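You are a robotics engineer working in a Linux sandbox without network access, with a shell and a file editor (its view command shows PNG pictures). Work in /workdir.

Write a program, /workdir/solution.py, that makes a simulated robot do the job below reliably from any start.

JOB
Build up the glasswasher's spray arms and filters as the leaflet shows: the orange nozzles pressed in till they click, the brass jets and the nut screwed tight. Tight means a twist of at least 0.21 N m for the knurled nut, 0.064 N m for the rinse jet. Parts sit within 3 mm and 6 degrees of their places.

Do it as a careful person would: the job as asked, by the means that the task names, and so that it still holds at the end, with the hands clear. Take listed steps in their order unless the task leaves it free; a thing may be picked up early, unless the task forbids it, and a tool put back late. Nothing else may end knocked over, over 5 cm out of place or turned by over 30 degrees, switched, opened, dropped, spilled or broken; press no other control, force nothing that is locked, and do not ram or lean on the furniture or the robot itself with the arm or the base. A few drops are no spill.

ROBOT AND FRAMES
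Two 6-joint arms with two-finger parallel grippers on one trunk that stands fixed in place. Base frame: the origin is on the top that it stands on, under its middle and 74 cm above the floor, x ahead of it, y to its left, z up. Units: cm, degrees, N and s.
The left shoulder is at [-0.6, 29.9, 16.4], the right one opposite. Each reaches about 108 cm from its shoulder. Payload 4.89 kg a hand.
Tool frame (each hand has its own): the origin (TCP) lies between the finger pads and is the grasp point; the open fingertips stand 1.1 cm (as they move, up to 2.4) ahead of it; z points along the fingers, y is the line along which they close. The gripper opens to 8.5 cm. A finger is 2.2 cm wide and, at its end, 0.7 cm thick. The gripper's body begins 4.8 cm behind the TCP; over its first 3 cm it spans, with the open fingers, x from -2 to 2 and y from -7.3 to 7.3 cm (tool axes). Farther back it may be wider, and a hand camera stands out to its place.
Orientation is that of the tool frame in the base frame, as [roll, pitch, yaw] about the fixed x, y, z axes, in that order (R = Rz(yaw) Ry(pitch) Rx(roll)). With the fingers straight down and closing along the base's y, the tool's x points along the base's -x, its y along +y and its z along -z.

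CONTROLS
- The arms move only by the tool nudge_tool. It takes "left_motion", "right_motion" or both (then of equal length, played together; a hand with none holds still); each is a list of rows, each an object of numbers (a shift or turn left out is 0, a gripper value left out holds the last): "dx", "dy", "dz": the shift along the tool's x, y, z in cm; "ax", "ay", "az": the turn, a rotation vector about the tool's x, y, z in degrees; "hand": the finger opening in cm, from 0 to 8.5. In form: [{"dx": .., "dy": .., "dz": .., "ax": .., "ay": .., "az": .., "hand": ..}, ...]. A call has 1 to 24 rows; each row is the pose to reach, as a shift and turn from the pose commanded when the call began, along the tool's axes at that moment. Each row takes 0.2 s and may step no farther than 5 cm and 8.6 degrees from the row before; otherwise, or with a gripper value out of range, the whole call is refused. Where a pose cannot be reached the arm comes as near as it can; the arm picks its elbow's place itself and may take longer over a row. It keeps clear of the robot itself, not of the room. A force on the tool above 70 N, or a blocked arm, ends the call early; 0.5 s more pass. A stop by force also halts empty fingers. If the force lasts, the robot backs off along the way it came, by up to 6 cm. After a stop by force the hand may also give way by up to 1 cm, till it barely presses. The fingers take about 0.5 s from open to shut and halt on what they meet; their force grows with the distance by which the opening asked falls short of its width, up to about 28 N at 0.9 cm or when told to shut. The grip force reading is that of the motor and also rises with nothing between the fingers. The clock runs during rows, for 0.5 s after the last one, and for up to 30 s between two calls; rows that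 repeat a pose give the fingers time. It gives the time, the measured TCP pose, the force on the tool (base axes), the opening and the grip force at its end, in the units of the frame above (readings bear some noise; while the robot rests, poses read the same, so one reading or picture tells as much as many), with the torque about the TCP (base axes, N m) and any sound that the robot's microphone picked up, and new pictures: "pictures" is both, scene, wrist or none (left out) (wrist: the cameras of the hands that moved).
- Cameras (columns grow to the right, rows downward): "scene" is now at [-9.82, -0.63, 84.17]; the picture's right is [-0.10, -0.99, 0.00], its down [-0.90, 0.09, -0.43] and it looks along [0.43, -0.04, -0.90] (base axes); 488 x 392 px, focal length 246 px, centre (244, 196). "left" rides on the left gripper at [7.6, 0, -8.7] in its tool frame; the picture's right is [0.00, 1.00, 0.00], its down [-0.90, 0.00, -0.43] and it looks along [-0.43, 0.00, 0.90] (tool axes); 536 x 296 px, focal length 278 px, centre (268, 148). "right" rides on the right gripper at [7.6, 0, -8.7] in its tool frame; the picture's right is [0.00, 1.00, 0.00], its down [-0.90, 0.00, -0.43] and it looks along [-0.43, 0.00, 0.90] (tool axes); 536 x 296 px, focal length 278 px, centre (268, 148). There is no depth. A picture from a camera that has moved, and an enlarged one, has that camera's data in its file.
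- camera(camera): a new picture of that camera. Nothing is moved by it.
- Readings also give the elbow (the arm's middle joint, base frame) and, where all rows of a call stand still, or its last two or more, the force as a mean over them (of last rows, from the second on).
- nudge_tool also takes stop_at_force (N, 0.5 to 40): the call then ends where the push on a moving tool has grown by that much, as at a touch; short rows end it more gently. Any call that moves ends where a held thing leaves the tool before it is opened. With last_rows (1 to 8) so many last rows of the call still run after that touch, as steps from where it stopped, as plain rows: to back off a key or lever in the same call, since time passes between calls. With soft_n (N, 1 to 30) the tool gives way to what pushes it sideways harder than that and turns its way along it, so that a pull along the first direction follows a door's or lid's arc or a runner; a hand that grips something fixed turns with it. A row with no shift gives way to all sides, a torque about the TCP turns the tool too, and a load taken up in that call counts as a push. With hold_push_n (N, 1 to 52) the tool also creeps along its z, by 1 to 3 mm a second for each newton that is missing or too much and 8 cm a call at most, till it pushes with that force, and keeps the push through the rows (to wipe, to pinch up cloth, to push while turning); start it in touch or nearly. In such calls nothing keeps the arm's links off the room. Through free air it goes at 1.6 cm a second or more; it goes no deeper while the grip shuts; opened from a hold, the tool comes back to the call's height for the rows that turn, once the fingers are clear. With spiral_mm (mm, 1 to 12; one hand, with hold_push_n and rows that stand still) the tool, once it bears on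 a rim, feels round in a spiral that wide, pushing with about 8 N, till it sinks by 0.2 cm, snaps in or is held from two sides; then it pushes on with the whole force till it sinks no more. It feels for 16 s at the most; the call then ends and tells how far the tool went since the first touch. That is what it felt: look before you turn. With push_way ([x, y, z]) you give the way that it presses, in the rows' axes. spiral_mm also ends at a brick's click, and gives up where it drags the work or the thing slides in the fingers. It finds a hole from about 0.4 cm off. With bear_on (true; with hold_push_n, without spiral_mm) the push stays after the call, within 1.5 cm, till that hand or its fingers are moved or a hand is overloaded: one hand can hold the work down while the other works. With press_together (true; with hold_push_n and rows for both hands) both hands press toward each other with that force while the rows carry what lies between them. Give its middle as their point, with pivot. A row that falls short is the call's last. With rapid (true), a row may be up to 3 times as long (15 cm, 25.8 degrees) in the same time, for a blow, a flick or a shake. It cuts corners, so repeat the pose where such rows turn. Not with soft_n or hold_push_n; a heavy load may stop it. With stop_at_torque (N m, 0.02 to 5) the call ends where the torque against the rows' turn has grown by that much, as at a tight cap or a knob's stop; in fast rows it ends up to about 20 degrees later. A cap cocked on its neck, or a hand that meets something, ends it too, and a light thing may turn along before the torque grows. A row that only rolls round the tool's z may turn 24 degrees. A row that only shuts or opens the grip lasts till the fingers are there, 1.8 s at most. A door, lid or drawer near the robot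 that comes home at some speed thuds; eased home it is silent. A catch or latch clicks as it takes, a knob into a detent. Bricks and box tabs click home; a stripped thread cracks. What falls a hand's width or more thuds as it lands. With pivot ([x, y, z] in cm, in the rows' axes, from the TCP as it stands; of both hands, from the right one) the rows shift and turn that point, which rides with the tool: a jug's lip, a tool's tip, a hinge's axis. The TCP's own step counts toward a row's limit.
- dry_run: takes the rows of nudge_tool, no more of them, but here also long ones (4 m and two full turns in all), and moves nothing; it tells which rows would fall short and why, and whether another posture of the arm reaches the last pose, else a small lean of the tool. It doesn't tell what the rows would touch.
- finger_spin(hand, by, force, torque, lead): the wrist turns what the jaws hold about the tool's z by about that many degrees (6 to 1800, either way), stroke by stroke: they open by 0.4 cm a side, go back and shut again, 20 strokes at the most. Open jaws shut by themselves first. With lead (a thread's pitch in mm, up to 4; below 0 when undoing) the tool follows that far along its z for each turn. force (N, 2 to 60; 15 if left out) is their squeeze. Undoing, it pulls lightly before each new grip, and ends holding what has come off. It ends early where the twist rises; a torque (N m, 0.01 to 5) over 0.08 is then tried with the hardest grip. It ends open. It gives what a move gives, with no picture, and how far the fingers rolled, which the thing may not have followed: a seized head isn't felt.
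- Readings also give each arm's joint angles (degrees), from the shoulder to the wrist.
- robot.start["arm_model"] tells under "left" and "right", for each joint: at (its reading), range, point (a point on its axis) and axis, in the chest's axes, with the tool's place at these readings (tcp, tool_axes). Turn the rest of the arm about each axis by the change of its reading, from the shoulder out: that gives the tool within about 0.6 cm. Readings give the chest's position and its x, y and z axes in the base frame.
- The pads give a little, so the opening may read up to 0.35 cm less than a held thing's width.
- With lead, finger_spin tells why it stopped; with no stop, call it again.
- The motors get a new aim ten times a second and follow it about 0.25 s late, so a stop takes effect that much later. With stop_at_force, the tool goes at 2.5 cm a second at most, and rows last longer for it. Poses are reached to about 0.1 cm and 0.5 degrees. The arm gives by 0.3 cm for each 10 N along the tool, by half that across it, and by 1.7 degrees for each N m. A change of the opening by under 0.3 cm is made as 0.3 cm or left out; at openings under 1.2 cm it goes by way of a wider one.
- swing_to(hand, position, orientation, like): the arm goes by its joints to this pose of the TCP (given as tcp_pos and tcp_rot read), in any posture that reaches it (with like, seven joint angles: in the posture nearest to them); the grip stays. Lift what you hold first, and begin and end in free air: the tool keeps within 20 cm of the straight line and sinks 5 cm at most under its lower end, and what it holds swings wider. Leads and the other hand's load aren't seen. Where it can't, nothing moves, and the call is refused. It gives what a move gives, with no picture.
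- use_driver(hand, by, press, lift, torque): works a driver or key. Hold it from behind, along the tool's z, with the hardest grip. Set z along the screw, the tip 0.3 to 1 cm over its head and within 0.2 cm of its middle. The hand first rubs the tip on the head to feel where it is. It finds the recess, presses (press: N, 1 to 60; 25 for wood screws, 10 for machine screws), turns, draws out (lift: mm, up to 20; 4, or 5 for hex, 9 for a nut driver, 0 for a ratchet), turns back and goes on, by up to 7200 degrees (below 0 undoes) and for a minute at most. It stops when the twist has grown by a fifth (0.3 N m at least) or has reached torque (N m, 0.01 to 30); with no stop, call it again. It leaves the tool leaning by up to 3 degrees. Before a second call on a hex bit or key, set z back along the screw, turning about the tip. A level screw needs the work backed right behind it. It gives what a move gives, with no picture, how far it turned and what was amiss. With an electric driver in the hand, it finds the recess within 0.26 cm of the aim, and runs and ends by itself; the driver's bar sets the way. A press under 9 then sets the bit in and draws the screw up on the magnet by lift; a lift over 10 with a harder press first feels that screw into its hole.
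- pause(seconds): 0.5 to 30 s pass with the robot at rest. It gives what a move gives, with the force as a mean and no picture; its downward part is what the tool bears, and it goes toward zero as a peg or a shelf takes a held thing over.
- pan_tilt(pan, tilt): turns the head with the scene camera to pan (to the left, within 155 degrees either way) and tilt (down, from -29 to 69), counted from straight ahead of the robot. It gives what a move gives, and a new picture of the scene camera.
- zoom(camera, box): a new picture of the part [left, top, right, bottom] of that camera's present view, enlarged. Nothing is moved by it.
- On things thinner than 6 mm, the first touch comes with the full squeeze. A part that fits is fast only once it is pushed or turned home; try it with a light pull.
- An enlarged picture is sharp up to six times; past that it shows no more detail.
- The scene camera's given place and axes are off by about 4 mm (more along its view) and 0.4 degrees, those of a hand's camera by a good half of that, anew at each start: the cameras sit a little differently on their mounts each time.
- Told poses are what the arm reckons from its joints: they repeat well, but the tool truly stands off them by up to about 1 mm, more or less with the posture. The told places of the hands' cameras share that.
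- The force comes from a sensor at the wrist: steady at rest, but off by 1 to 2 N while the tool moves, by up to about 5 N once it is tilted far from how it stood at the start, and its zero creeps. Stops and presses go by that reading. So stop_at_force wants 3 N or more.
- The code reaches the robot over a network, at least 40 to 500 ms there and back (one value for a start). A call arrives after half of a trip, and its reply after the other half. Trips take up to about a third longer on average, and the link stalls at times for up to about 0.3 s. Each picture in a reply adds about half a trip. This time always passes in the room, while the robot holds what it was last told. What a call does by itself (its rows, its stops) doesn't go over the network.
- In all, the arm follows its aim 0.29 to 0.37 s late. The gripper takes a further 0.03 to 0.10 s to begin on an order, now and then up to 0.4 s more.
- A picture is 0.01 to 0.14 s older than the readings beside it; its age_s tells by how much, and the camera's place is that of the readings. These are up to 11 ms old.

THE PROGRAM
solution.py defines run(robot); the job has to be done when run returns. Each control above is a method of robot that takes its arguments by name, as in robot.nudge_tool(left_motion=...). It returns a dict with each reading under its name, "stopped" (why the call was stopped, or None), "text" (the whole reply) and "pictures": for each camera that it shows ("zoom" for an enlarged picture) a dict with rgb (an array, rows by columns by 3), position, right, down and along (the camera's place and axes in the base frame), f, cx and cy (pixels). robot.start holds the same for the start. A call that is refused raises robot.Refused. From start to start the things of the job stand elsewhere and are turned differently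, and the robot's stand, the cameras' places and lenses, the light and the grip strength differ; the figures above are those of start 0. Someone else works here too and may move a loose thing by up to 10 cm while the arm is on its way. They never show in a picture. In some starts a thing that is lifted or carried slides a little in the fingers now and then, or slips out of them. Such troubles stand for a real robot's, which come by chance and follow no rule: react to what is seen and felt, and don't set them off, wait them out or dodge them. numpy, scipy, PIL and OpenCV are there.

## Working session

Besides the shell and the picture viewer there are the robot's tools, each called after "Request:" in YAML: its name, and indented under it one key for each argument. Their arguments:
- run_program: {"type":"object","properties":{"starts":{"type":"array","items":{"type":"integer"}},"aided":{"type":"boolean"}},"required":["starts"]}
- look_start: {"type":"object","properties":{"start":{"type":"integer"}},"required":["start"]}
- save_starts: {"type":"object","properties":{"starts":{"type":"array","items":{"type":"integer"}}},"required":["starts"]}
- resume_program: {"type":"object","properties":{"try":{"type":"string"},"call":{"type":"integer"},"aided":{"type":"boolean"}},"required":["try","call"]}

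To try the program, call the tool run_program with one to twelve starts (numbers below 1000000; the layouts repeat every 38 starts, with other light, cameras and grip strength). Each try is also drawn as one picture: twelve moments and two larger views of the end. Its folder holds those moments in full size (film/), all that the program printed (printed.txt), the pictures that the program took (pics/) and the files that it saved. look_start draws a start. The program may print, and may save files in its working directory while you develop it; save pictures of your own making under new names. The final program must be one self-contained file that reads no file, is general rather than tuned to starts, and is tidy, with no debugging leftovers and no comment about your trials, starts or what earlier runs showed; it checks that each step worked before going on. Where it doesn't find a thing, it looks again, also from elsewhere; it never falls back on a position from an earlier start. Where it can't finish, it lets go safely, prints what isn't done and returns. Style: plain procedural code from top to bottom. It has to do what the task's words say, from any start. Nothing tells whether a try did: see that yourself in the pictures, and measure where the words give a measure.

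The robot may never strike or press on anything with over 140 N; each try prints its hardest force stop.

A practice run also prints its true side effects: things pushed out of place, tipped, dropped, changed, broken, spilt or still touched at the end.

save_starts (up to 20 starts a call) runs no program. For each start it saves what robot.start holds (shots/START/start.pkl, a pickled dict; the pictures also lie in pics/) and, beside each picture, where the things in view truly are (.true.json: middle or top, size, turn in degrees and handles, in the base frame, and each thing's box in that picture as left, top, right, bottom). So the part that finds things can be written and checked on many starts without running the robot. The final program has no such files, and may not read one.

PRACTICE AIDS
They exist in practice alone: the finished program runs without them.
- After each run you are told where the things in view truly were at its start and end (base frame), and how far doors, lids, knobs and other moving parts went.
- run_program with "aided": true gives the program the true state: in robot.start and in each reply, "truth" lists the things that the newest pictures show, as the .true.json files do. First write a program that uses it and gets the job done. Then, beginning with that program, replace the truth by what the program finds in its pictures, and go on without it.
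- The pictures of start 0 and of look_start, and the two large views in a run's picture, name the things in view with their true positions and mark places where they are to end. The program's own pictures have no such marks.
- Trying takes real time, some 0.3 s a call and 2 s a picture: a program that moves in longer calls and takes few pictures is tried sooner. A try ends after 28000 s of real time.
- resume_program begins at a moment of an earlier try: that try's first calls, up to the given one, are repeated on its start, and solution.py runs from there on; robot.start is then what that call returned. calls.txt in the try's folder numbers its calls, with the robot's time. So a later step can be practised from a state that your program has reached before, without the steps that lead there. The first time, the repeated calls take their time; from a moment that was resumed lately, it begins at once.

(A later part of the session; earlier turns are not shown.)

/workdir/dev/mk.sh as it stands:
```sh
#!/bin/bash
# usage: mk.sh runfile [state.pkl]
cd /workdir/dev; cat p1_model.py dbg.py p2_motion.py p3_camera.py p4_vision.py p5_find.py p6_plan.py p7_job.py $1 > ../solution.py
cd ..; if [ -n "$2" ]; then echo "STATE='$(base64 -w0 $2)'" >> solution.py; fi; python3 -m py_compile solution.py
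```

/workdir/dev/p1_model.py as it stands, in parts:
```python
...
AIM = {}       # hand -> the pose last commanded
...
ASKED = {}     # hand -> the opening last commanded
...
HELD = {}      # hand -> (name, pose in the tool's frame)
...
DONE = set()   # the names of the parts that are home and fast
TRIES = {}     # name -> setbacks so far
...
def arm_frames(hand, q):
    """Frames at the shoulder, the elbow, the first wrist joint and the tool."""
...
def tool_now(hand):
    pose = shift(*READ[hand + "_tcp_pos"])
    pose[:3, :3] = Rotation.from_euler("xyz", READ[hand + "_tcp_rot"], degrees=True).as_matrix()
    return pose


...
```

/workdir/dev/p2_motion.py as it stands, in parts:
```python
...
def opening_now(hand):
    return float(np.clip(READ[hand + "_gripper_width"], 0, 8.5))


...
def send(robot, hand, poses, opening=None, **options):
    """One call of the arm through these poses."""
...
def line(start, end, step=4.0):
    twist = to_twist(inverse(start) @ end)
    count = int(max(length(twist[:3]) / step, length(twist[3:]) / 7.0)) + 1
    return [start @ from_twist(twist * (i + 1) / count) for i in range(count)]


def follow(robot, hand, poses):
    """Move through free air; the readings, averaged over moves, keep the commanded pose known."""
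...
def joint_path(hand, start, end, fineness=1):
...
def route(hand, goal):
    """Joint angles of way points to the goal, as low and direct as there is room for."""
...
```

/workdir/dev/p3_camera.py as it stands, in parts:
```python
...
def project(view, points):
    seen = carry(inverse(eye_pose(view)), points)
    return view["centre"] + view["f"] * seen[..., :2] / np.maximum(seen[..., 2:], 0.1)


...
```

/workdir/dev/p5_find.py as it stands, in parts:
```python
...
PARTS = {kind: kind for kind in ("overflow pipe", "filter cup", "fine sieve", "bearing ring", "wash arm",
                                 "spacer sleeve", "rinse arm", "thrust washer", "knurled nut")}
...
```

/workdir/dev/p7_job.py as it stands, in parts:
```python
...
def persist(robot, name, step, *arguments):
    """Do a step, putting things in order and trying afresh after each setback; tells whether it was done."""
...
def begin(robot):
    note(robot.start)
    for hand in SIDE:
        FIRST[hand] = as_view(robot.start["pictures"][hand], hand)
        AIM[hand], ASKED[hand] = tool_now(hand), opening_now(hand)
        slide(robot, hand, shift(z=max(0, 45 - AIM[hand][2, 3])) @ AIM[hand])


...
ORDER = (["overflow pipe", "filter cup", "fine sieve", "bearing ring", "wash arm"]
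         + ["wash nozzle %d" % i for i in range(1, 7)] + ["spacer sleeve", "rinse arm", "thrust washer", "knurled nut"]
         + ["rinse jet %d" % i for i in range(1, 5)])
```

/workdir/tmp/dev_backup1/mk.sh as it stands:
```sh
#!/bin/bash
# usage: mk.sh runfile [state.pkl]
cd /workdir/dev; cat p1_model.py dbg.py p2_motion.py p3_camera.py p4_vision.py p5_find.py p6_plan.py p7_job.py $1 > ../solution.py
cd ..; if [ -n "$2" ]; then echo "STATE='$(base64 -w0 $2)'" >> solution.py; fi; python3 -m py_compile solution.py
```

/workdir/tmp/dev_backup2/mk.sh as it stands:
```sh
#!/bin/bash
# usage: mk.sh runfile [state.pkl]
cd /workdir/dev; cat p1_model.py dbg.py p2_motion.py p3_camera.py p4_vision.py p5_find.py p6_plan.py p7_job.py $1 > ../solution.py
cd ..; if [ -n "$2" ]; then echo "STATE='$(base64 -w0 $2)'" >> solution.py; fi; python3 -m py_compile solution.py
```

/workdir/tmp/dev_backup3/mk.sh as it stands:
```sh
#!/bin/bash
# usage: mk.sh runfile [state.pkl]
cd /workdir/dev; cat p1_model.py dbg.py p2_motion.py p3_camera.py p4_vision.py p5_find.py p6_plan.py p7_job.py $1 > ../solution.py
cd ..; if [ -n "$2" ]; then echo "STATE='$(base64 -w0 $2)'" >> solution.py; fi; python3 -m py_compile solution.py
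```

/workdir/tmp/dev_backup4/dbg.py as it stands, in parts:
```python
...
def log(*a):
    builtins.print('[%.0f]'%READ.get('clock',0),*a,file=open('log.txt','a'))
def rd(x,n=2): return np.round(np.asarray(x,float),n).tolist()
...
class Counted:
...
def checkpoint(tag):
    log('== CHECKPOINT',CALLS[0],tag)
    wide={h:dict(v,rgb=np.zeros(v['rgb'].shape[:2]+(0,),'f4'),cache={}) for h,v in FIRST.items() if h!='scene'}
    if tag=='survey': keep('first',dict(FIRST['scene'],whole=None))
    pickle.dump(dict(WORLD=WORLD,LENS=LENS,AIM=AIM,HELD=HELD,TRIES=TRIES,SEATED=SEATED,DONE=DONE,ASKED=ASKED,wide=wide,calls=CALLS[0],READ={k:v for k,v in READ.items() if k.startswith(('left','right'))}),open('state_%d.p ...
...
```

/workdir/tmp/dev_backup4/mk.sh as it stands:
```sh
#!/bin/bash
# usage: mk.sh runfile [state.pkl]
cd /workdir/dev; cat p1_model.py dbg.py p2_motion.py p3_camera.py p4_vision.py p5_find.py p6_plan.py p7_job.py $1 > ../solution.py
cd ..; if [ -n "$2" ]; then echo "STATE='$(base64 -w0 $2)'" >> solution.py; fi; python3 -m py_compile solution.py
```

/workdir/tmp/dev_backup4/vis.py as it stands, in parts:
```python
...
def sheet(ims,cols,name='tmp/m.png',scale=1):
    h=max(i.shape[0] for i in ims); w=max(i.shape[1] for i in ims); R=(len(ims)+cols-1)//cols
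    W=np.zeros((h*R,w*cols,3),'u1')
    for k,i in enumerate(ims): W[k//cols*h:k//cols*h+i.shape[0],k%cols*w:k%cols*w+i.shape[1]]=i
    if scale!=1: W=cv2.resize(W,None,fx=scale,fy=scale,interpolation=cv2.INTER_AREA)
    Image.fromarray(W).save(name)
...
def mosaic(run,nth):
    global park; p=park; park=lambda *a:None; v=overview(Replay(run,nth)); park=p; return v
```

```bash
cd /workdir; cat > dev/t10.py <<'E'


TODROP = ["overflow pipe", "filter cup", "fine sieve", "bearing ring", "wash arm", "spacer sleeve", "rinse arm", "thrust washer"]
_swing = swing
def swing(robot, hand, goal):
    if hand in HELD and PARTS[HELD[hand][0]] in TODROP:
        TODROP.remove(PARTS[HELD[hand][0]])
        poses = [arm_frames(hand, q)[3] for a, b in route(hand, goal) for q in joint_path(hand, a, b, 2)]
        k = int(min(len(poses), 24) * RNG[0].uniform(0.15, 0.85)) + 1
        follow(robot, hand, line(AIM[hand], poses[0]) + poses[1:k])
        log("DROP", HELD[hand][0], rd((tool_now(hand) @ HELD[hand][1])[:3, 3], 1))
        robot.nudge_tool(**{hand + "_motion": [dict(hand=min(8.5, opening_now(hand) + 0.8))] * 3})
        send(robot, hand, [AIM[hand]] * 3, ASKED[hand])
    _swing(robot, hand, goal)
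RNG = []
def run(robot):
    robot = Counted(robot)
    RNG.append(np.random.default_rng(int(np.sum(robot.start["pictures"]["scene"]["rgb"]))))
    begin(robot)
    going = persist(robot, "plate", first_survey)
    checkpoint("survey")
    import builtins
    for name in [n for n in ORDER if PARTS[n] in TODROP]:
        going = going and persist(robot, name, fit_part, name)
    persist(robot, "plate", finish)
    log("END", DONE, TRIES)
def print(*a): pass
E
dev/mk.sh t10.py
```

```text
(no output)
```

Request:
run_program:
  starts: [39,40,41,42,43,44]
  aided: true

```text
start 39: the program ran to its end; ended at 1005 s after 494 calls; force stops 0; side effects: none; picture: runs/036_start39/film.png
truly, at the start (base frame, cm): sump plate middle [33.3, 1.0, 8.9], turned -90.0 degrees; filter cup middle [47.6, -35.5, 1.9], turned -63.0 degrees; fine sieve middle [25.1, -38.9, 2.1], turned 28.0 degrees; overflow pipe middle [39.5, -16.8, 5.7], turned -90.0 degrees; bearing ring middle [30.2, -45.1, 0.5], turned -92.0 degrees; wash arm middle [30.5, 21.5, 2.4], turned 0.0 degrees; spacer sleeve middle [37.1, -26.1, 2.3], turned 146.0 degrees; rinse arm middle [30.8, 27.7, 2.2], turned -169.0 degrees; thrust washer middle [29.8, -31.8, 1.7], turned -124.0 degrees; knurled nut middle [9.8, -6.0, 1.0], turned 169.0 degrees; spray arm leaflet middle [56.4, 1.0, 13.3], turned -90.0 degrees; blue parts board middle [30.5, 1.0, 1.4], turned -90.0 degrees
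truly, at the end (base frame, cm): sump plate middle [33.3, 1.0, 8.9], turned -90.0 degrees; filter cup middle [28.1, 10.5, 4.9], turned -24.0 degrees; fine sieve middle [28.1, 10.5, 5.5], turned 126.0 degrees; overflow pipe middle [26.7, -10.5, 7.5], turned -91.0 degrees; bearing ring middle [33.3, 1.0, 7.1], turned 90.0 degrees; wash arm middle [33.3, 1.0, 8.8], turned -90.0 degrees; spacer sleeve middle [33.3, 1.0, 11.1], turned 73.0 degrees; rinse arm middle [33.3, 1.0, 13.2], turned -180.0 degrees; thrust washer middle [33.2, 1.0, 14.7], turned -108.0 degrees; knurled nut middle [9.8, -6.0, 1.0], turned 169.0 degrees; wash nozzle middle [11.1, 3.4, 0.8], turned 28.0 degrees; wash nozzle middle [13.9, 21.1, 0.8], turned -133.0 degrees; wash nozzle middle [10.5, -15.8, 0.8], turned -118.0 degrees; wash nozzle middle [12.1, 12.7, 0.8], turned -118.0 degrees; wash nozzle middle [17.5, -14.5, 2.0], turned 103.0 degrees; wash nozzle middle [25.5, -15.7, 2.0], turned -55.0 degrees

start 40: the program ran to its end; ended at 11404 s after 3707 calls; force stops 27, the hardest at 108 N; side effects: none; picture: runs/036_start40/film.png
truly, at the start (base frame, cm): sump plate middle [33.3, 1.0, 8.9], turned -90.0 degrees; filter cup middle [49.2, -24.9, 1.9], turned 166.0 degrees; fine sieve middle [33.7, -24.7, 3.3], turned -117.0 degrees; overflow pipe middle [42.7, -17.9, 5.7], turned -88.0 degrees; wash arm middle [30.5, 21.5, 2.4], turned 0.0 degrees; spacer sleeve middle [45.9, -33.7, 1.7], turned -96.0 degrees; rinse arm middle [33.7, 29.0, 2.2], turned -4.0 degrees; thrust washer middle [43.2, -41.5, 0.5], turned -90.0 degrees; knurled nut middle [16.6, -13.7, 2.2], turned -15.0 degrees; spray arm leaflet middle [56.4, 1.0, 13.3], turned -90.0 degrees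; blue parts board middle [30.5, 1.0, 1.4], turned -90.0 degrees
truly, at the end (base frame, cm): sump plate middle [32.6, 0.8, 8.9], turned -93.0 degrees; filter cup middle [50.4, -68.0, -18.3], turned 27.0 degrees; fine sieve middle [33.7, -24.7, 3.3], turned -117.0 degrees; overflow pipe middle [25.4, -10.3, 7.5], turned 9.0 degrees; bearing ring middle [23.2, -40.1, 0.5], turned 162.0 degrees; wash arm middle [22.1, -15.6, 3.0], turned -64.0 degrees; spacer sleeve middle [43.8, -35.9, 1.8], turned -161.0 degrees; rinse arm middle [55.2, -4.9, 1.6], turned -5.0 degrees; thrust washer middle [43.2, -41.5, 0.5], turned -90.0 degrees; knurled nut middle [12.3, -13.8, 1.0], turned -136.0 degrees; wash nozzle middle [13.2, 23.8, 0.8], turned 125.0 degrees; wash nozzle middle [11.3, 17.5, 0.8], turned 0.0 degrees; wash nozzle middle [14.5, 2.5, 0.8], turned -36.0 degrees; wash nozzle middle [12.8, 13.4, 0.8], turned 131.0 degrees; wash nozzle middle [12.8, 8.5, 0.8], turned 19.0 degrees; rinse jet middle [9.1, -15.5, 0.9], turned 120.0 degrees
truly, parts that move: pizza box left front ear turns from 90 (shut) to 0 (open) degrees: -0 at the start, -0 to -0 on the way, -0 at the end; pizza box inner wall turns from 90 (shut) to 0 (open) degrees: 0 at the start, 0 to 0 on the way, 0 at the end; pizza box right front ear turns from 90 (shut) to 0 (open) degrees: -0 at the start, -0 to -0 on the way, -0 at the end

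start 41: the program ran to its end; ended at 8136 s after 2556 calls; force stops 0; side effects: none; picture: runs/036_start41/film.png
truly, at the start (base frame, cm): sump plate middle [33.3, 1.0, 8.9], turned -90.0 degrees; filter cup middle [39.6, -36.8, 2.5], turned 121.0 degrees; fine sieve middle [39.5, -22.5, 3.3], turned -90.0 degrees; overflow pipe middle [39.5, -16.8, 5.7], turned -90.0 degrees; bearing ring middle [26.0, -31.6, 1.7], turned 53.0 degrees; wash arm middle [30.5, 21.5, 2.4], turned 0.0 degrees; spacer sleeve middle [49.4, -24.4, 1.1], turned -36.0 degrees; rinse arm middle [31.3, 31.8, 2.2], turned 155.0 degrees; thrust washer middle [37.0, -30.0, 1.7], turned 9.0 degrees; spray arm leaflet middle [56.4, 1.0, 13.3], turned -90.0 degrees; blue parts board middle [30.5, 1.0, 1.4], turned -90.0 degrees
truly, at the end (base frame, cm): sump plate middle [33.3, 1.0, 8.9], turned -90.0 degrees; filter cup middle [28.2, 10.6, 4.9], turned 116.0 degrees; fine sieve middle [28.2, 10.6, 5.5], turned -90.0 degrees; overflow pipe middle [26.8, -10.5, 7.5], turned -164.0 degrees; bearing ring middle [33.3, 1.0, 7.1], turned 103.0 degrees; wash arm middle [33.3, 1.0, 8.9], turned -90.0 degrees; spacer sleeve middle [33.3, 1.0, 11.2], turned 3.0 degrees; rinse arm middle [37.4, 8.9, 8.6], turned 174.0 degrees; thrust washer middle [37.0, -30.0, 1.7], turned 9.0 degrees; knurled nut middle [19.2, -32.8, 2.2], turned 129.0 degrees; wash nozzle middle [20.0, 5.6, 2.0], turned 63.0 degrees; wash nozzle middle [14.8, 7.4, 0.8], turned 167.0 degrees; wash nozzle middle [10.7, 15.2, 0.8], turned -120.0 degrees; wash nozzle middle [10.7, 0.7, 0.8], turned -33.0 degrees; wash nozzle middle [14.3, -25.6, 0.8], turned 70.0 degrees; wash nozzle middle [14.9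, 11.0, 0.8], turned 38.0 degrees
truly, parts that move: pizza box inner wall turns from 90 (shut) to 0 (open) degrees: 0 at the start, 0 to 0 on the way, 0 at the end; pizza box wall top turns from 90 (shut) to 0 (open) degrees: 0 at the start, 0 to 0 on the way, 0 at the end; pizza box right front ear turns from 90 (shut) to 0 (open) degrees: -0 at the start, -0 to -0 on the way, -0 at the end

start 42: the program ran to its end; ended at 7389 s after 2761 calls; force stops 0; side effects: none; picture: runs/036_start42/film.png
truly, at the start (base frame, cm): sump plate middle [33.3, 1.0, 8.9], turned -90.0 degrees; filter cup middle [33.2, -37.8, 1.9], turned -32.0 degrees; fine sieve middle [36.7, -28.3, 3.3], turned 38.0 degrees; overflow pipe middle [42.5, -17.6, 5.7], turned -123.0 degrees; bearing ring middle [49.7, -38.9, 0.5], turned -27.0 degrees; wash arm middle [29.2, 19.7, 2.4], turned 177.0 degrees; spacer sleeve middle [46.8, -30.1, 1.1], turned 69.0 degrees; rinse arm middle [33.9, 26.2, 2.2], turned 177.0 degrees; spray arm leaflet middle [56.0, 1.5, 13.3], turned -91.0 degrees; blue parts board middle [30.5, 1.0, 1.4], turned -90.0 degrees
truly, at the end (base frame, cm): sump plate middle [33.3, 1.0, 8.9], turned -90.0 degrees; filter cup middle [28.1, 10.5, 4.9], turned -2.0 degrees; fine sieve middle [28.2, 10.5, 5.5], turned 128.0 degrees; overflow pipe middle [26.7, -10.5, 7.5], turned -131.0 degrees; bearing ring middle [33.4, 1.0, 7.1], turned -124.0 degrees; wash arm middle [33.3, 1.0, 8.8], turned 90.0 degrees; spacer sleeve middle [33.3, 1.0, 11.1], turned 99.0 degrees; rinse arm middle [33.3, 1.0, 13.2], turned 180.0 degrees; thrust washer middle [34.1, -8.2, 9.7], turned 163.0 degrees; knurled nut middle [23.7, -30.9, 2.2],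 turned -55.0 degrees; wash nozzle middle [13.9, 6.1, 0.8], turned 176.0 degrees; wash nozzle middle [12.2, 18.3, 0.8], turned 60.0 degrees; wash nozzle middle [10.6, -9.9, 0.8], turned -77.0 degrees; wash nozzle middle [10.7, -21.7, 0.8], turned -152.0 degrees; wash nozzle middle [15.7, -31.6, 0.8], turned -145.0 degrees; wash nozzle middle [16.8, -27.6, 2.0], turned 77.0 degrees
truly, parts that move: pizza box inner wall turns from 90 (shut) to 0 (open) degrees: 0 at the start, 0 to 0 on the way, 0 at the end; pizza box right front ear turns from 90 (shut) to 0 (open) degrees: -0 at the start, -0 to -0 on the way, -0 at the end

start 43: the program ran to its end; ended at 3842 s after 1648 calls; force stops 0; side effects: none; picture: runs/036_start43/film.png
truly, at the start (base frame, cm): sump plate middle [33.3, 1.0, 8.9], turned -90.0 degrees; filter cup middle [33.4, -37.2, 2.5], turned 8.0 degrees; fine sieve middle [44.4, -33.5, 3.3], turned 171.0 degrees; overflow pipe middle [39.5, -16.8, 5.7], turned -90.0 degrees; bearing ring middle [35.7, -22.4, 1.7], turned 61.0 degrees; wash arm middle [39.1, 33.9, 2.4], turned -179.0 degrees; rinse arm middle [29.9, 21.4, 2.2], turned -9.0 degrees; knurled nut middle [9.7, -19.1, 1.0], turned -48.0 degrees; spray arm leaflet middle [56.1, 2.6, 13.3], turned -91.0 degrees; blue parts board middle [30.5, 1.0, 1.4], turned -90.0 degrees
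truly, at the end (base frame, cm): sump plate middle [33.3, 1.0, 8.9], turned -90.0 degrees; filter cup middle [33.4, -37.3, 2.5], turned 8.0 degrees; fine sieve middle [44.4, -33.5, 3.3], turned 171.0 degrees; overflow pipe middle [32.2, -14.8, 2.3], turned -95.0 degrees; bearing ring middle [32.9, -22.3, 1.7], turned 64.0 degrees; wash arm middle [39.1, 33.9, 2.4], turned -179.0 degrees; spacer sleeve middle [24.8, -39.6, 1.1], turned -2.0 degrees; rinse arm middle [29.9, 21.4, 2.2], turned -9.0 degrees; thrust washer middle [45.1, -27.0, 1.3], turned -21.0 degrees; knurled nut middle [9.7, -19.1, 1.0], turned -48.0 degrees; wash nozzle middle [11.1, -7.7, 0.8], turned 46.0 degrees; wash nozzle middle [20.4, 0.4, 2.0], turned -16.0 degrees; wash nozzle middle [10.0, -2.3, 0.8], turned -146.0 degrees; wash nozzle middle [14.6, -6.0, 0.8], turned -126.0 degrees; wash nozzle middle [21.6, -29.7, 2.0], turned 41.0 degrees; wash nozzle middle [10.6, 10.4, 0.8], turned 41.0 degrees

start 44: the program ran to its end; ended at 1349 s after 678 calls; force stops 0; side effects: none; picture: runs/036_start44/film.png
truly, at the start (base frame, cm): sump plate middle [33.3, 6.0, 8.9], turned -90.0 degrees; filter cup middle [46.8, -26.7, 2.5], turned -115.0 degrees; overflow pipe middle [39.5, -11.8, 5.7], turned -90.0 degrees; bearing ring middle [33.5, -21.4, 1.7], turned 165.0 degrees; wash arm middle [30.5, 26.5, 2.4], turned 0.0 degrees; spacer sleeve middle [35.8, -35.9, 1.1], turned 167.0 degrees; rinse arm middle [29.6, 37.7, 2.2], turned -176.0 degrees; thrust washer middle [37.3, -30.6, 1.3], turned 37.0 degrees; knurled nut middle [10.2, -17.2, 1.0], turned -114.0 degrees; wash nozzle middle [11.1, -11.3, 0.8], turned 139.0 degrees; spray arm leaflet middle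 [56.4, 6.0, 13.3], turned -90.0 degrees; blue parts board middle [30.5, 6.0, 1.4], turned -90.0 degrees
truly, at the end (base frame, cm): sump plate middle [33.3, 6.0, 8.9], turned -90.0 degrees; filter cup middle [28.1, 15.6, 4.9], turned -49.0 degrees; fine sieve middle [28.2, 15.6, 5.5], turned 56.0 degrees; overflow pipe middle [26.7, -5.5, 7.5], turned -22.0 degrees; bearing ring middle [33.3, 6.0, 7.1], turned 146.0 degrees; wash arm middle [33.3, 6.0, 8.8], turned 90.0 degrees; spacer sleeve middle [33.3, 6.0, 11.1], turned 80.0 degrees; rinse arm middle [33.3, 6.0, 13.2], turned 180.0 degrees; thrust washer middle [33.3, 6.0, 14.7], turned 66.0 degrees; knurled nut middle [10.2, -17.2, 1.0], turned -114.0 degrees; wash nozzle middle [16.7, 16.3, 2.0], turned -65.0 degrees; wash nozzle middle [21.0, 23.1, 2.0], turned 90.0 degrees; wash nozzle middle [11.1, -11.3, 0.8], turned 139.0 degrees; wash nozzle middle [25.1, -9.7, 2.0], turned -104.0 degrees; wash nozzle middle [10.4, 2.6, 0.8], turned -144.0 degrees; wash nozzle middle [13.4, 6.6, 0.8], turned -98.0 degrees
```

```bash
cd /workdir; for r in 40 41 42 43; do echo == $r; grep -E "DROP|SETBACK|located|CHECK" runs/036_start$r/log.txt | cut -c1-130 | awk '{k=$0; sub(/^\[[0-9]*\] /,"",k); c[k]++; if (c[k]<=2) print}' | head -60; done
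```

```text
== 40
[87] == CHECKPOINT 48 survey
[125] located overflow pipe [42.73, -17.8, 5.7] 0.0 0.95
[140] DROP overflow pipe [39.6, -15.1, 7.3]
[143] SETBACK overflow pipe the overflow pipe slipped from the fingers
[208] located overflow pipe [28.82, -0.33, 3.78] 89.49 0.34
[226] located overflow pipe [0.65, 1.49, 3.31] 63.76 0.52
[260] located overflow pipe [28.86, -12.56, 6.66] 13.22 0.22
[282] located overflow pipe [5.63, 24.59, 5.37] 3.59 0.3
[291] located overflow pipe [12.0, 29.67, 1.67] 73.04 0.4
[346] located overflow pipe [16.58, 43.85, 1.2] 90.0 0.39
[421] located overflow pipe [28.3, 0.72, 7.51] 79.01 0.15
[445] located overflow pipe [24.88, -33.6, 0.74] 86.77 0.46
[478] located overflow pipe [40.97, 11.55, 7.36] 88.8 0.35
[496] located overflow pipe [22.96, 21.98, 2.4] 90.0 0.62
[518] located overflow pipe [24.12, 21.92, 2.4] 90.0 0.51
[518] SETBACK overflow pipe the overflow pipe is not where it was
[585] located overflow pipe [11.98, -9.07, 5.16] 79.54 0.26
[619] located overflow pipe [26.79, -8.34, 3.46] 89.89 0.27
[650] located overflow pipe [22.87, 21.29, 2.4] 90.0 0.48
[697] located overflow pipe [17.49, 46.63, 1.67] 67.86 0.4
[772] located overflow pipe [39.48, 2.53, 5.81] 90.0 0.09
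[789] located overflow pipe [28.77, 0.09, 3.7] 89.84 0.37
[814] located overflow pipe [30.45, -31.28, 7.24] 80.73 0.2
[844] located overflow pipe [30.74, 4.17, 4.32] 84.12 0.3
[862] located overflow pipe [22.94, 21.32, 2.4] 90.0 0.64
[884] located overflow pipe [22.94, 21.31, 2.4] 90.0 0.62
[914] SETBACK overflow pipe the fingers missed the overflow pipe
[969] located overflow pipe [39.88, 29.39, 2.4] 90.0 0.45
[969] SETBACK overflow pipe the overflow pipe is not where it was
[1019] located overflow pipe [27.42, 29.61, 2.4] 90.0 0.67
[1059] SETBACK overflow pipe a move was stopped: stopped in row 7 (right hand): the held thing left the tool; the commanded pose i
[1067] SETBACK overflow pipe the overflow pipe is held fast
[1117] located overflow pipe [33.64, -19.11, 2.4] 90.0 0.94
[1180] located overflow pipe [31.42, -41.91, 4.5] 0.0 0.87
[1223] == CHECKPOINT 423 overflow pipe
[1238] located filter cup [50.69, -24.63, 2.74] 83.19 0.44
[1238] SETBACK filter cup the filter cup is not where it was
[1303] located filter cup [21.56, -2.44, 3.6] 90.0 0.25
[1318] located filter cup [9.38, -5.05, 3.79] 76.26 0.15
[1346] located filter cup [17.89, -16.79, 4.8] 99.29 0.25
[1368] located filter cup [10.17, -19.17, 3.78] 151.16 0.15
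[1394] located filter cup [9.46, 10.37, 3.32] 96.93 0.12
[1414] located filter cup [19.75, 16.3, 3.95] 96.13 0.18
[1451] located filter cup [18.67, -30.74, 3.26] 84.21 0.16
[1541] located filter cup [29.02, -9.54, 6.51] 59.21 0.04
[1568] located filter cup [30.0, -22.94, 2.54] 89.89 0.29
[1597] located filter cup [37.34, 16.16, 7.12] 98.35 0.22
[1630] located filter cup [22.79, -26.47, 4.61] 84.27 0.25
[1662] located filter cup [20.1, 27.75, 3.6] 90.0 0.12
[1682] located filter cup [36.16, 34.07, 3.6] 90.0 0.22
[1717] located filter cup [35.2, -47.52, 3.13] 42.28 0.35
[1738] located filter cup [26.38, -52.05, 2.15] 161.62 0.33
[1800] located filter cup [44.98, -21.62, 2.17] 63.08 0.39
[1831] located filter cup [46.27, 8.92, 1.38] 99.96 0.19
[1851] located filter cup [36.41, 13.32, 7.69] 99.51 0.14
[1874] located filter cup [45.76, -39.64, 2.04] 104.62 0.27
[1897] located filter cup [49.54, -26.73, 3.21] 104.11 0.4
[1932] located filter cup [45.91, 21.12, 2.35] 112.14 0.1
[1954] located filter cup [51.19, 32.6, 3.43] 81.39 0.12
[1978] located filter cup [47.18, -39.25, 2.4] 90.0 0.35
== 41
[114] == CHECKPOINT 52 survey
[153] located overflow pipe [39.58, -16.79, 5.69] 0.0 0.93
[171] DROP overflow pipe [29.2, -9.1, 7.2]
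[227] SETBACK overflow pipe the overflow pipe is not seen in its place
[281] located overflow pipe [27.44, -9.59, 5.8] 90.0 0.87
[294] located overflow pipe [27.45, -9.59, 5.8] 90.0 0.93
[353] located overflow pipe [31.44, -19.54, 5.69] 0.0 0.94
[401] == CHECKPOINT 156 overflow pipe
[417] located filter cup [39.63, -36.88, 2.61] 20.08 0.87
[440] SETBACK filter cup the filter cup slipped from the fingers
[491] located filter cup [39.18, -39.95, 1.9] 0.0 0.9
[538] == CHECKPOINT 211 filter cup
[549] located fine sieve [39.62, -22.44, 3.29] 0.0 0.88
[570] DROP fine sieve [39.6, -22.6, 14.2]
[574] SETBACK fine sieve the fine sieve slipped from the fingers
[626] located fine sieve [39.79, -22.43, 3.29] 0.0 0.88
[678] == CHECKPOINT 265 fine sieve
[694] located bearing ring [26.07, -31.63, 1.69] 0.0 0.94
[715] DROP bearing ring [33.6, -24.5, 9.8]
[719] SETBACK bearing ring the bearing ring slipped from the fingers
[769] located bearing ring [33.65, -24.45, 1.69] 0.0 0.91
[832] == CHECKPOINT 322 bearing ring
[847] located wash arm [30.63, 21.58, 2.39] 0.0 0.89
[872] DROP wash arm [38.7, 4.8, 15.7]
[875] SETBACK wash arm the wash arm slipped from the fingers
[919] located wash arm [38.79, 5.11, 5.8] 0.0 0.93
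[971] == CHECKPOINT 377 wash arm
[981] located spacer sleeve [49.48, -24.38, 1.1] 0.0 0.9
[1003] DROP spacer sleeve [47.6, -17.2, 13.8]
[1007] SETBACK spacer sleeve the spacer sleeve slipped from the fingers
[1047] located spacer sleeve [46.15, -17.29, 2.04] 52.98 0.88
[1099] == CHECKPOINT 432 spacer sleeve
[1110] located rinse arm [31.35, 31.81, 2.19] 0.0 0.92
[1131] DROP rinse arm [36.3, 8.8, 18.0]
[1135] SETBACK rinse arm the rinse arm slipped from the fingers
[1770] SETBACK rinse arm no free way for the right arm
[2418] SETBACK rinse arm no free way for the right arm
== 42
[105] == CHECKPOINT 52 survey
[144] located overflow pipe [42.49, -17.56, 5.69] 0.0 0.94
[161] DROP overflow pipe [32.7, -10.6, 7.2]
[166] SETBACK overflow pipe the overflow pipe is askew in the fingers
[230] located overflow pipe [33.22, -20.89, 5.69] 0.0 0.94
[276] == CHECKPOINT 115 overflow pipe
[293] located filter cup [33.15, -37.73, 1.9] 0.0 0.93
[312] DROP filter cup [33.2, -37.6, 18.0]
[316] SETBACK filter cup the filter cup slipped from the fingers
[364] located filter cup [33.29, -37.46, 1.9] 0.0 0.92
[410] == CHECKPOINT 173 filter cup
[421] located fine sieve [36.65, -28.26, 3.29] 0.0 0.91
[443] DROP fine sieve [39.9, -22.3, 19.3]
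[446] SETBACK fine sieve the fine sieve slipped from the fingers
[487] located fine sieve [39.93, -22.31, 3.29] 0.0 0.92
[542] == CHECKPOINT 228 fine sieve
[553] located bearing ring [49.61, -38.84, 0.5] 0.0 0.84
[573] DROP bearing ring [48.6, -27.4, 13.0]
[577] SETBACK bearing ring the bearing ring slipped from the fingers
[624] located bearing ring [26.71, -10.82, 3.93] 18.82 0.26
[624] SETBACK bearing ring the bearing ring is not where it was
[682] located bearing ring [12.27, -5.46, 1.88] 84.36 0.1
[699] located bearing ring [8.37, 2.41, 1.93] 84.33 0.1
[731] located bearing ring [15.97, -15.88, 3.19] 89.08 0.19
[752] located bearing ring [11.91, -21.91, 2.29] 78.48 0.2
[791] located bearing ring [7.11, 12.36, 2.1] 90.0 0.07
[814] located bearing ring [13.66, 18.81, 1.58] 77.6 0.17
[850] located bearing ring [19.27, -32.3, 3.19] 45.42 0.13
[873] located bearing ring [11.96, -36.37, 2.66] 38.71 0.38
[902] located bearing ring [20.01, 37.79, 2.86] 41.56 0.15
[914] located bearing ring [7.21, 24.26, 1.6] 50.83 0.11
[940] located bearing ring [9.14, -33.75, 1.72] 39.0 0.25
[989] located bearing ring [21.53, 39.71, 2.62] 89.83 0.36
[1021] located bearing ring [30.15, -7.1, 7.59] 85.19 0.08
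[1035] located bearing ring [25.51, -5.64, 7.45] 76.19 0.09
[1064] located bearing ring [26.34, -20.54, 3.29] 90.0 0.16
[1084] located bearing ring [26.56, -17.86, 3.29] 90.0 0.17
[1115] located bearing ring [27.37, 10.42, 4.39] 32.06 0.26
[1134] located bearing ring [26.28, 21.38, 3.61] 78.1 0.2
[1169] located bearing ring [32.94, -31.16, 3.51] 83.3 0.1
[1185] located bearing ring [23.09, -29.66, 2.56] 72.36 0.28
[1211] located bearing ring [23.62, 27.38, 0.58] 85.8 0.47
[1230] located bearing ring [34.71, 29.11, 3.29] 90.0 0.14
[1268] located bearing ring [34.65, -46.65, 2.1] 90.0 0.07
[1288] located bearing ring [23.09, -41.8, 1.71] 46.24 0.11
[1325] located bearing ring [28.58, 38.73, 2.1] 90.0 0.26
[1350] located bearing ring [37.19, 39.63, 1.28] 71.86 0.31
[1389] located bearing ring [44.71, -6.36, 2.13] 68.73 0.21
[1404] located bearing ring [46.51, 7.47, 2.76] 80.19 0.32
[1433] located bearing ring [44.08, -21.84, 3.84] 88.27 0.16
[1446] located bearing ring [44.65, -21.16, 3.59] 73.66 0.16
[1478] located bearing ring [41.78, 11.64, 5.52] 89.38 0.14
[1500] located bearing ring [38.27, 18.09, 1.58] 80.7 0.26
[1531] located bearing ring [47.16, -32.04, 2.04] 53.14 0.9
[1552] located bearing ring [47.18, -32.05, 1.96] 53.11 0.93
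[1601] located bearing ring [33.0, -30.0, 1.69] 0.0 0.96
[1656] == CHECKPOINT 585 bearing ring
[1670] located wash arm [29.18, 19.75, 2.39] 0.0 0.93
[1690] DROP wash arm [32.5, 17.0, 9.5]
[1694] SETBACK wash arm the wash arm slipped from the fingers
== 43
[78] == CHECKPOINT 48 survey
[115] located overflow pipe [39.45, -16.81, 5.7] 0.0 0.91
[129] DROP overflow pipe [37.9, -15.3, 7.2]
[132] SETBACK overflow pipe the overflow pipe slipped from the fingers
[179] located overflow pipe [32.08, -14.84, 2.4] 90.0 0.93
[195] located bearing ring [35.8, -22.45, 1.7] 0.0 0.91
[212] DROP bearing ring [33.0, -22.5, 4.2]
[215] SETBACK overflow pipe the bearing ring slipped from the fingers
[258] located overflow pipe [32.3, -14.89, 2.4] 90.0 0.82
[269] located bearing ring [33.03, -22.44, 1.7] 0.0 0.9
[313] located overflow pipe [32.06, -14.86, 2.4] 90.0 0.86
[329] located bearing ring [32.94, -22.46, 1.7] 0.0 0.89
[374] located overflow pipe [32.07, -14.86, 2.4] 90.0 0.92
[390] located bearing ring [32.94, -22.49, 1.7] 0.0 0.89
[435] located overflow pipe [32.08, -14.87, 2.4] 90.0 0.9
[451] located bearing ring [32.94, -22.48, 1.7] 0.0 0.9
[488] located overflow pipe [32.23, -14.88, 2.4] 90.0 0.88
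[499] located bearing ring [32.93, -22.46, 1.7] 0.0 0.89
[535] located overflow pipe [32.24, -14.87, 2.4] 90.0 0.9
[546] located bearing ring [32.97, -22.43, 1.7] 0.0 0.88
[575] SETBACK overflow pipe the overflow pipe could not be brought to its place
[622] located overflow pipe [32.24, -14.87, 2.4] 90.0 0.85
[632] located bearing ring [32.99, -22.47, 1.7] 0.0 0.9
[676] located overflow pipe [32.06, -14.86, 2.4] 90.0 0.93
[692] located bearing ring [32.97, -22.51, 1.7] 0.0 0.88
[736] located overflow pipe [32.1, -14.87, 2.4] 90.0 0.86
[752] located bearing ring [32.95, -22.46, 1.7] 0.0 0.88
[790] located overflow pipe [32.26, -14.87, 2.4] 90.0 0.87
[800] located bearing ring [32.99, -22.48, 1.7] 0.0 0.89
[844] located overflow pipe [32.06, -14.87, 2.4] 90.0 0.92
[860] located bearing ring [32.95, -22.47, 1.7] 0.0 0.89
[908] located overflow pipe [32.12, -14.84, 2.4] 90.0 0.89
[924] located bearing ring [32.97, -22.41, 1.7] 0.0 0.89
[953] SETBACK overflow pipe the overflow pipe could not be brought to its place
[997] located overflow pipe [32.08, -14.87, 2.4] 90.0 0.89
[1013] located bearing ring [32.95, -22.45, 1.7] 0.0 0.89
[1059] located overflow pipe [32.1, -14.87, 2.4] 90.0 0.89
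[1075] located bearing ring [32.93, -22.46, 1.7] 0.0 0.89
[1122] located overflow pipe [32.08, -14.88, 2.4] 90.0 0.92
[1140] located bearing ring [33.0, -22.47, 1.7] 0.0 0.89
[1178] located overflow pipe [32.25, -14.86, 2.4] 90.0 0.86
[1190] located bearing ring [32.97, -22.45, 1.7] 0.0 0.9
[1226] located overflow pipe [32.27, -14.86, 2.4] 90.0 0.89
[1237] located bearing ring [32.98, -22.47, 1.7] 0.0 0.89
[1276] located overflow pipe [32.22, -14.88, 2.4] 90.0 0.88
[1288] located bearing ring [32.92, -22.51, 1.7] 0.0 0.9
[1358] located overflow pipe [32.25, -14.88, 2.4] 90.0 0.91
[1370] located bearing ring [32.95, -22.46, 1.7] 0.0 0.89
[1408] located overflow pipe [32.25, -14.87, 2.4] 90.0 0.88
[1419] located bearing ring [32.97, -22.42, 1.7] 0.0 0.9
[1464] located overflow pipe [32.08, -14.85, 2.4] 90.0 0.91
[1479] located bearing ring [32.98, -22.42, 1.7] 0.0 0.89
[1515] located overflow pipe [32.25, -14.89, 2.4] 90.0 0.86
[1526] located bearing ring [32.96, -22.45, 1.7] 0.0 0.9
[1571] located overflow pipe [32.09, -14.86, 2.4] 90.0 0.92
[1587] located bearing ring [32.98, -22.45, 1.7] 0.0 0.9
[1627] located overflow pipe [32.25, -14.88, 2.4] 90.0 0.9
[1639] located bearing ring [33.0, -22.45, 1.7] 0.0 0.9
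[1708] located overflow pipe [32.07, -14.85, 2.4] 90.0 0.91
[1724] located bearing ring [32.95, -22.5, 1.7] 0.0 0.9
```

```bash
cd /workdir; python3 - <<'E'
import re,glob,collections,numpy as np
D=collections.defaultdict(list)
for f in glob.glob('runs/03[345]_*/log.txt'):
    L=open(f).read().split('\n')
    for i,l in enumerate(L):
        m=re.match(r'\[(\d+)\] located (\w+ \w+).*\] ([\d.]+) ([\d.]+)$',l)
        if m: D[m.group(2)].append((float(m.group(4)),float(m.group(3)),f[5:16],m.group(1)))
for k,v in D.items():
    v.sort(); print(k,len(v),'med',v[len(v)//2][0],[x for x in v if x[0]<0.8][:9])
E
grep -E "survey \{" runs/036_start40/log.txt | head -3 | cut -c1-330;  grep -E "survey \{" runs/036_start42/log.txt | sed -n 4,5p | cut -c1-300
```

```text
overflow pipe 23 med 0.91 []
filter cup 25 med 0.91 []
fine sieve 23 med 0.91 []
bearing ring 23 med 0.9 []
wash arm 26 med 0.98 []
wash nozzle 382 med 0.92 [(0.16, 82.95, '034_start14', '1397'), (0.4, 90.0, '034_start14', '3544'), (0.75, 90.0, '033_start2/', '647')]
spacer sleeve 23 med 0.91 []
rinse arm 22 med 0.86 [(0.77, 0.0, '033_start5/', '1556'), (0.78, 0.0, '034_start15', '1391'), (0.79, 0.0, '033_start1/', '1484'), (0.79, 0.0, '033_start8/', '1498'), (0.79, 0.0, '034_start19', '1342')]
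thrust washer 22 med 0.92 []
knurled nut 30 med 0.87 [(0.15, 94.27, '034_start12', '1474'), (0.16, 167.33, '034_start12', '1435'), (0.27, 72.01, '034_start12', '1376'), (0.3, 90.0, '034_start12', '1402'), (0.3, 99.92, '035_start14', '1564'), (0.34, 41.3, '034_start12', '1502'), (0.79, 15.77, '035_start14', '1594')]
rinse jet 146 med 0.9 [(0.08, 0.0, '034_start8/', '2572'), (0.1, 3.99, '034_start17', '2358'), (0.11, 0.0, '034_start12', '1758'), (0.31, 90.0, '033_start5/', '2401'), (0.38, 100.07, '034_start8/', '2604'), (0.39, 10.24, '034_start8/', '2392'), (0.49, 171.58, '034_start17', '433'), (0.51, 73.55, '034_start8/', '3186'), (0.59, 0.0, '033_start5/', '2372')]
[151] survey {'overflow pipe': None, 'filter cup': [49.2, -24.7, 1.9, 0.95], 'fine sieve': [33.7, -24.6, 3.3, 0.94], 'bearing ring': [23.1, -40.0, 0.5, 0.96], 'wash arm': [30.4, 21.7, 2.4, 0.98], 'spacer sleeve': [46.0, -33.7, 1.5, 0.91], 'rinse arm': [33.7, 29.2, 2.2, 0.89], 'thrust washer': [43.1, -41.3, 0.5, 0.97], 'knurled n
[529] survey {'overflow pipe': None, 'filter cup': [49.2, -24.7, 1.9, 0.95], 'fine sieve': [33.7, -24.6, 3.3, 0.94], 'bearing ring': [23.1, -40.0, 0.5, 0.96], 'wash arm': [30.4, 21.7, 2.4, 0.98], 'spacer sleeve': [46.0, -33.7, 1.5, 0.92], 'rinse arm': [33.6, 29.2, 2.2, 0.9], 'thrust washer': [43.1, -41.3, 0.5, 0.97], 'knurled nu
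[924] survey {'overflow pipe': [39.1, 29.5, 2.4, 0.69], 'filter cup': [49.2, -24.7, 1.9, 0.95], 'fine sieve': [33.7, -24.6, 3.3, 0.94], 'bearing ring': [23.1, -40.0, 0.5, 0.96], 'wash arm': [30.4, 21.7, 2.4, 0.98], 'spacer sleeve': [46.0, -33.7, 1.5, 0.92], 'rinse arm': [33.6, 29.4, 2.2, 0.89], 'thrust washer': [43.1, -41.3, 0.5
[588] survey {'bearing ring': [25.7, -12.0, 6.8, 0.58], 'wash arm': [29.3, 19.8, 2.4, 0.95], 'spacer sleeve': [46.5, -30.1, 1.1, 0.79], 'rinse arm': [34.0, 26.3, 2.2, 0.91], 'thrust washer': [19.5, -38.5, 0.9, 0.94], 'knurled nut': [23.6, -30.9, 2.1, 0.96], 'wash nozzle 1': [12.2, 18.4, 0.8, 0.95], 
[636] survey {'bearing ring': None, 'wash arm': [29.3, 19.8, 2.4, 0.95], 'spacer sleeve': [46.5, -30.1, 1.1, 0.8], 'rinse arm': [34.0, 26.3, 2.2, 0.91], 'thrust washer': [19.5, -38.5, 0.9, 0.93], 'knurled nut': [23.6, -30.8, 2.1, 0.95], 'wash nozzle 1': [12.2, 18.4, 0.8, 0.95], 'wash nozzle 2': [15.
```

```bash
cd /workdir; cat > tmp/g.py <<'E'
__name__='x'; exec(open('tmp/h.py').read())
ims=[]
for run,n,c in (('036_start40',1,(33,-17,2)),('036_start42',4,(47,-31,1)),('036_start41',8,(36,6,8)),('036_start42',-1,(34,-6,9))):
    try: v=mosaic(run,n)
    except Exception as e: print(run,e); continue
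    p=project(v,np.array(c,float)).astype(int); ims.append(np.clip(v['rgb'][max(0,p[1]-200):p[1]+200,p[0]-280:p[0]+280],0,255).astype('u1'))
sheet(ims,2)
E
python3 tmp/g.py
```

```text
(no output)
```

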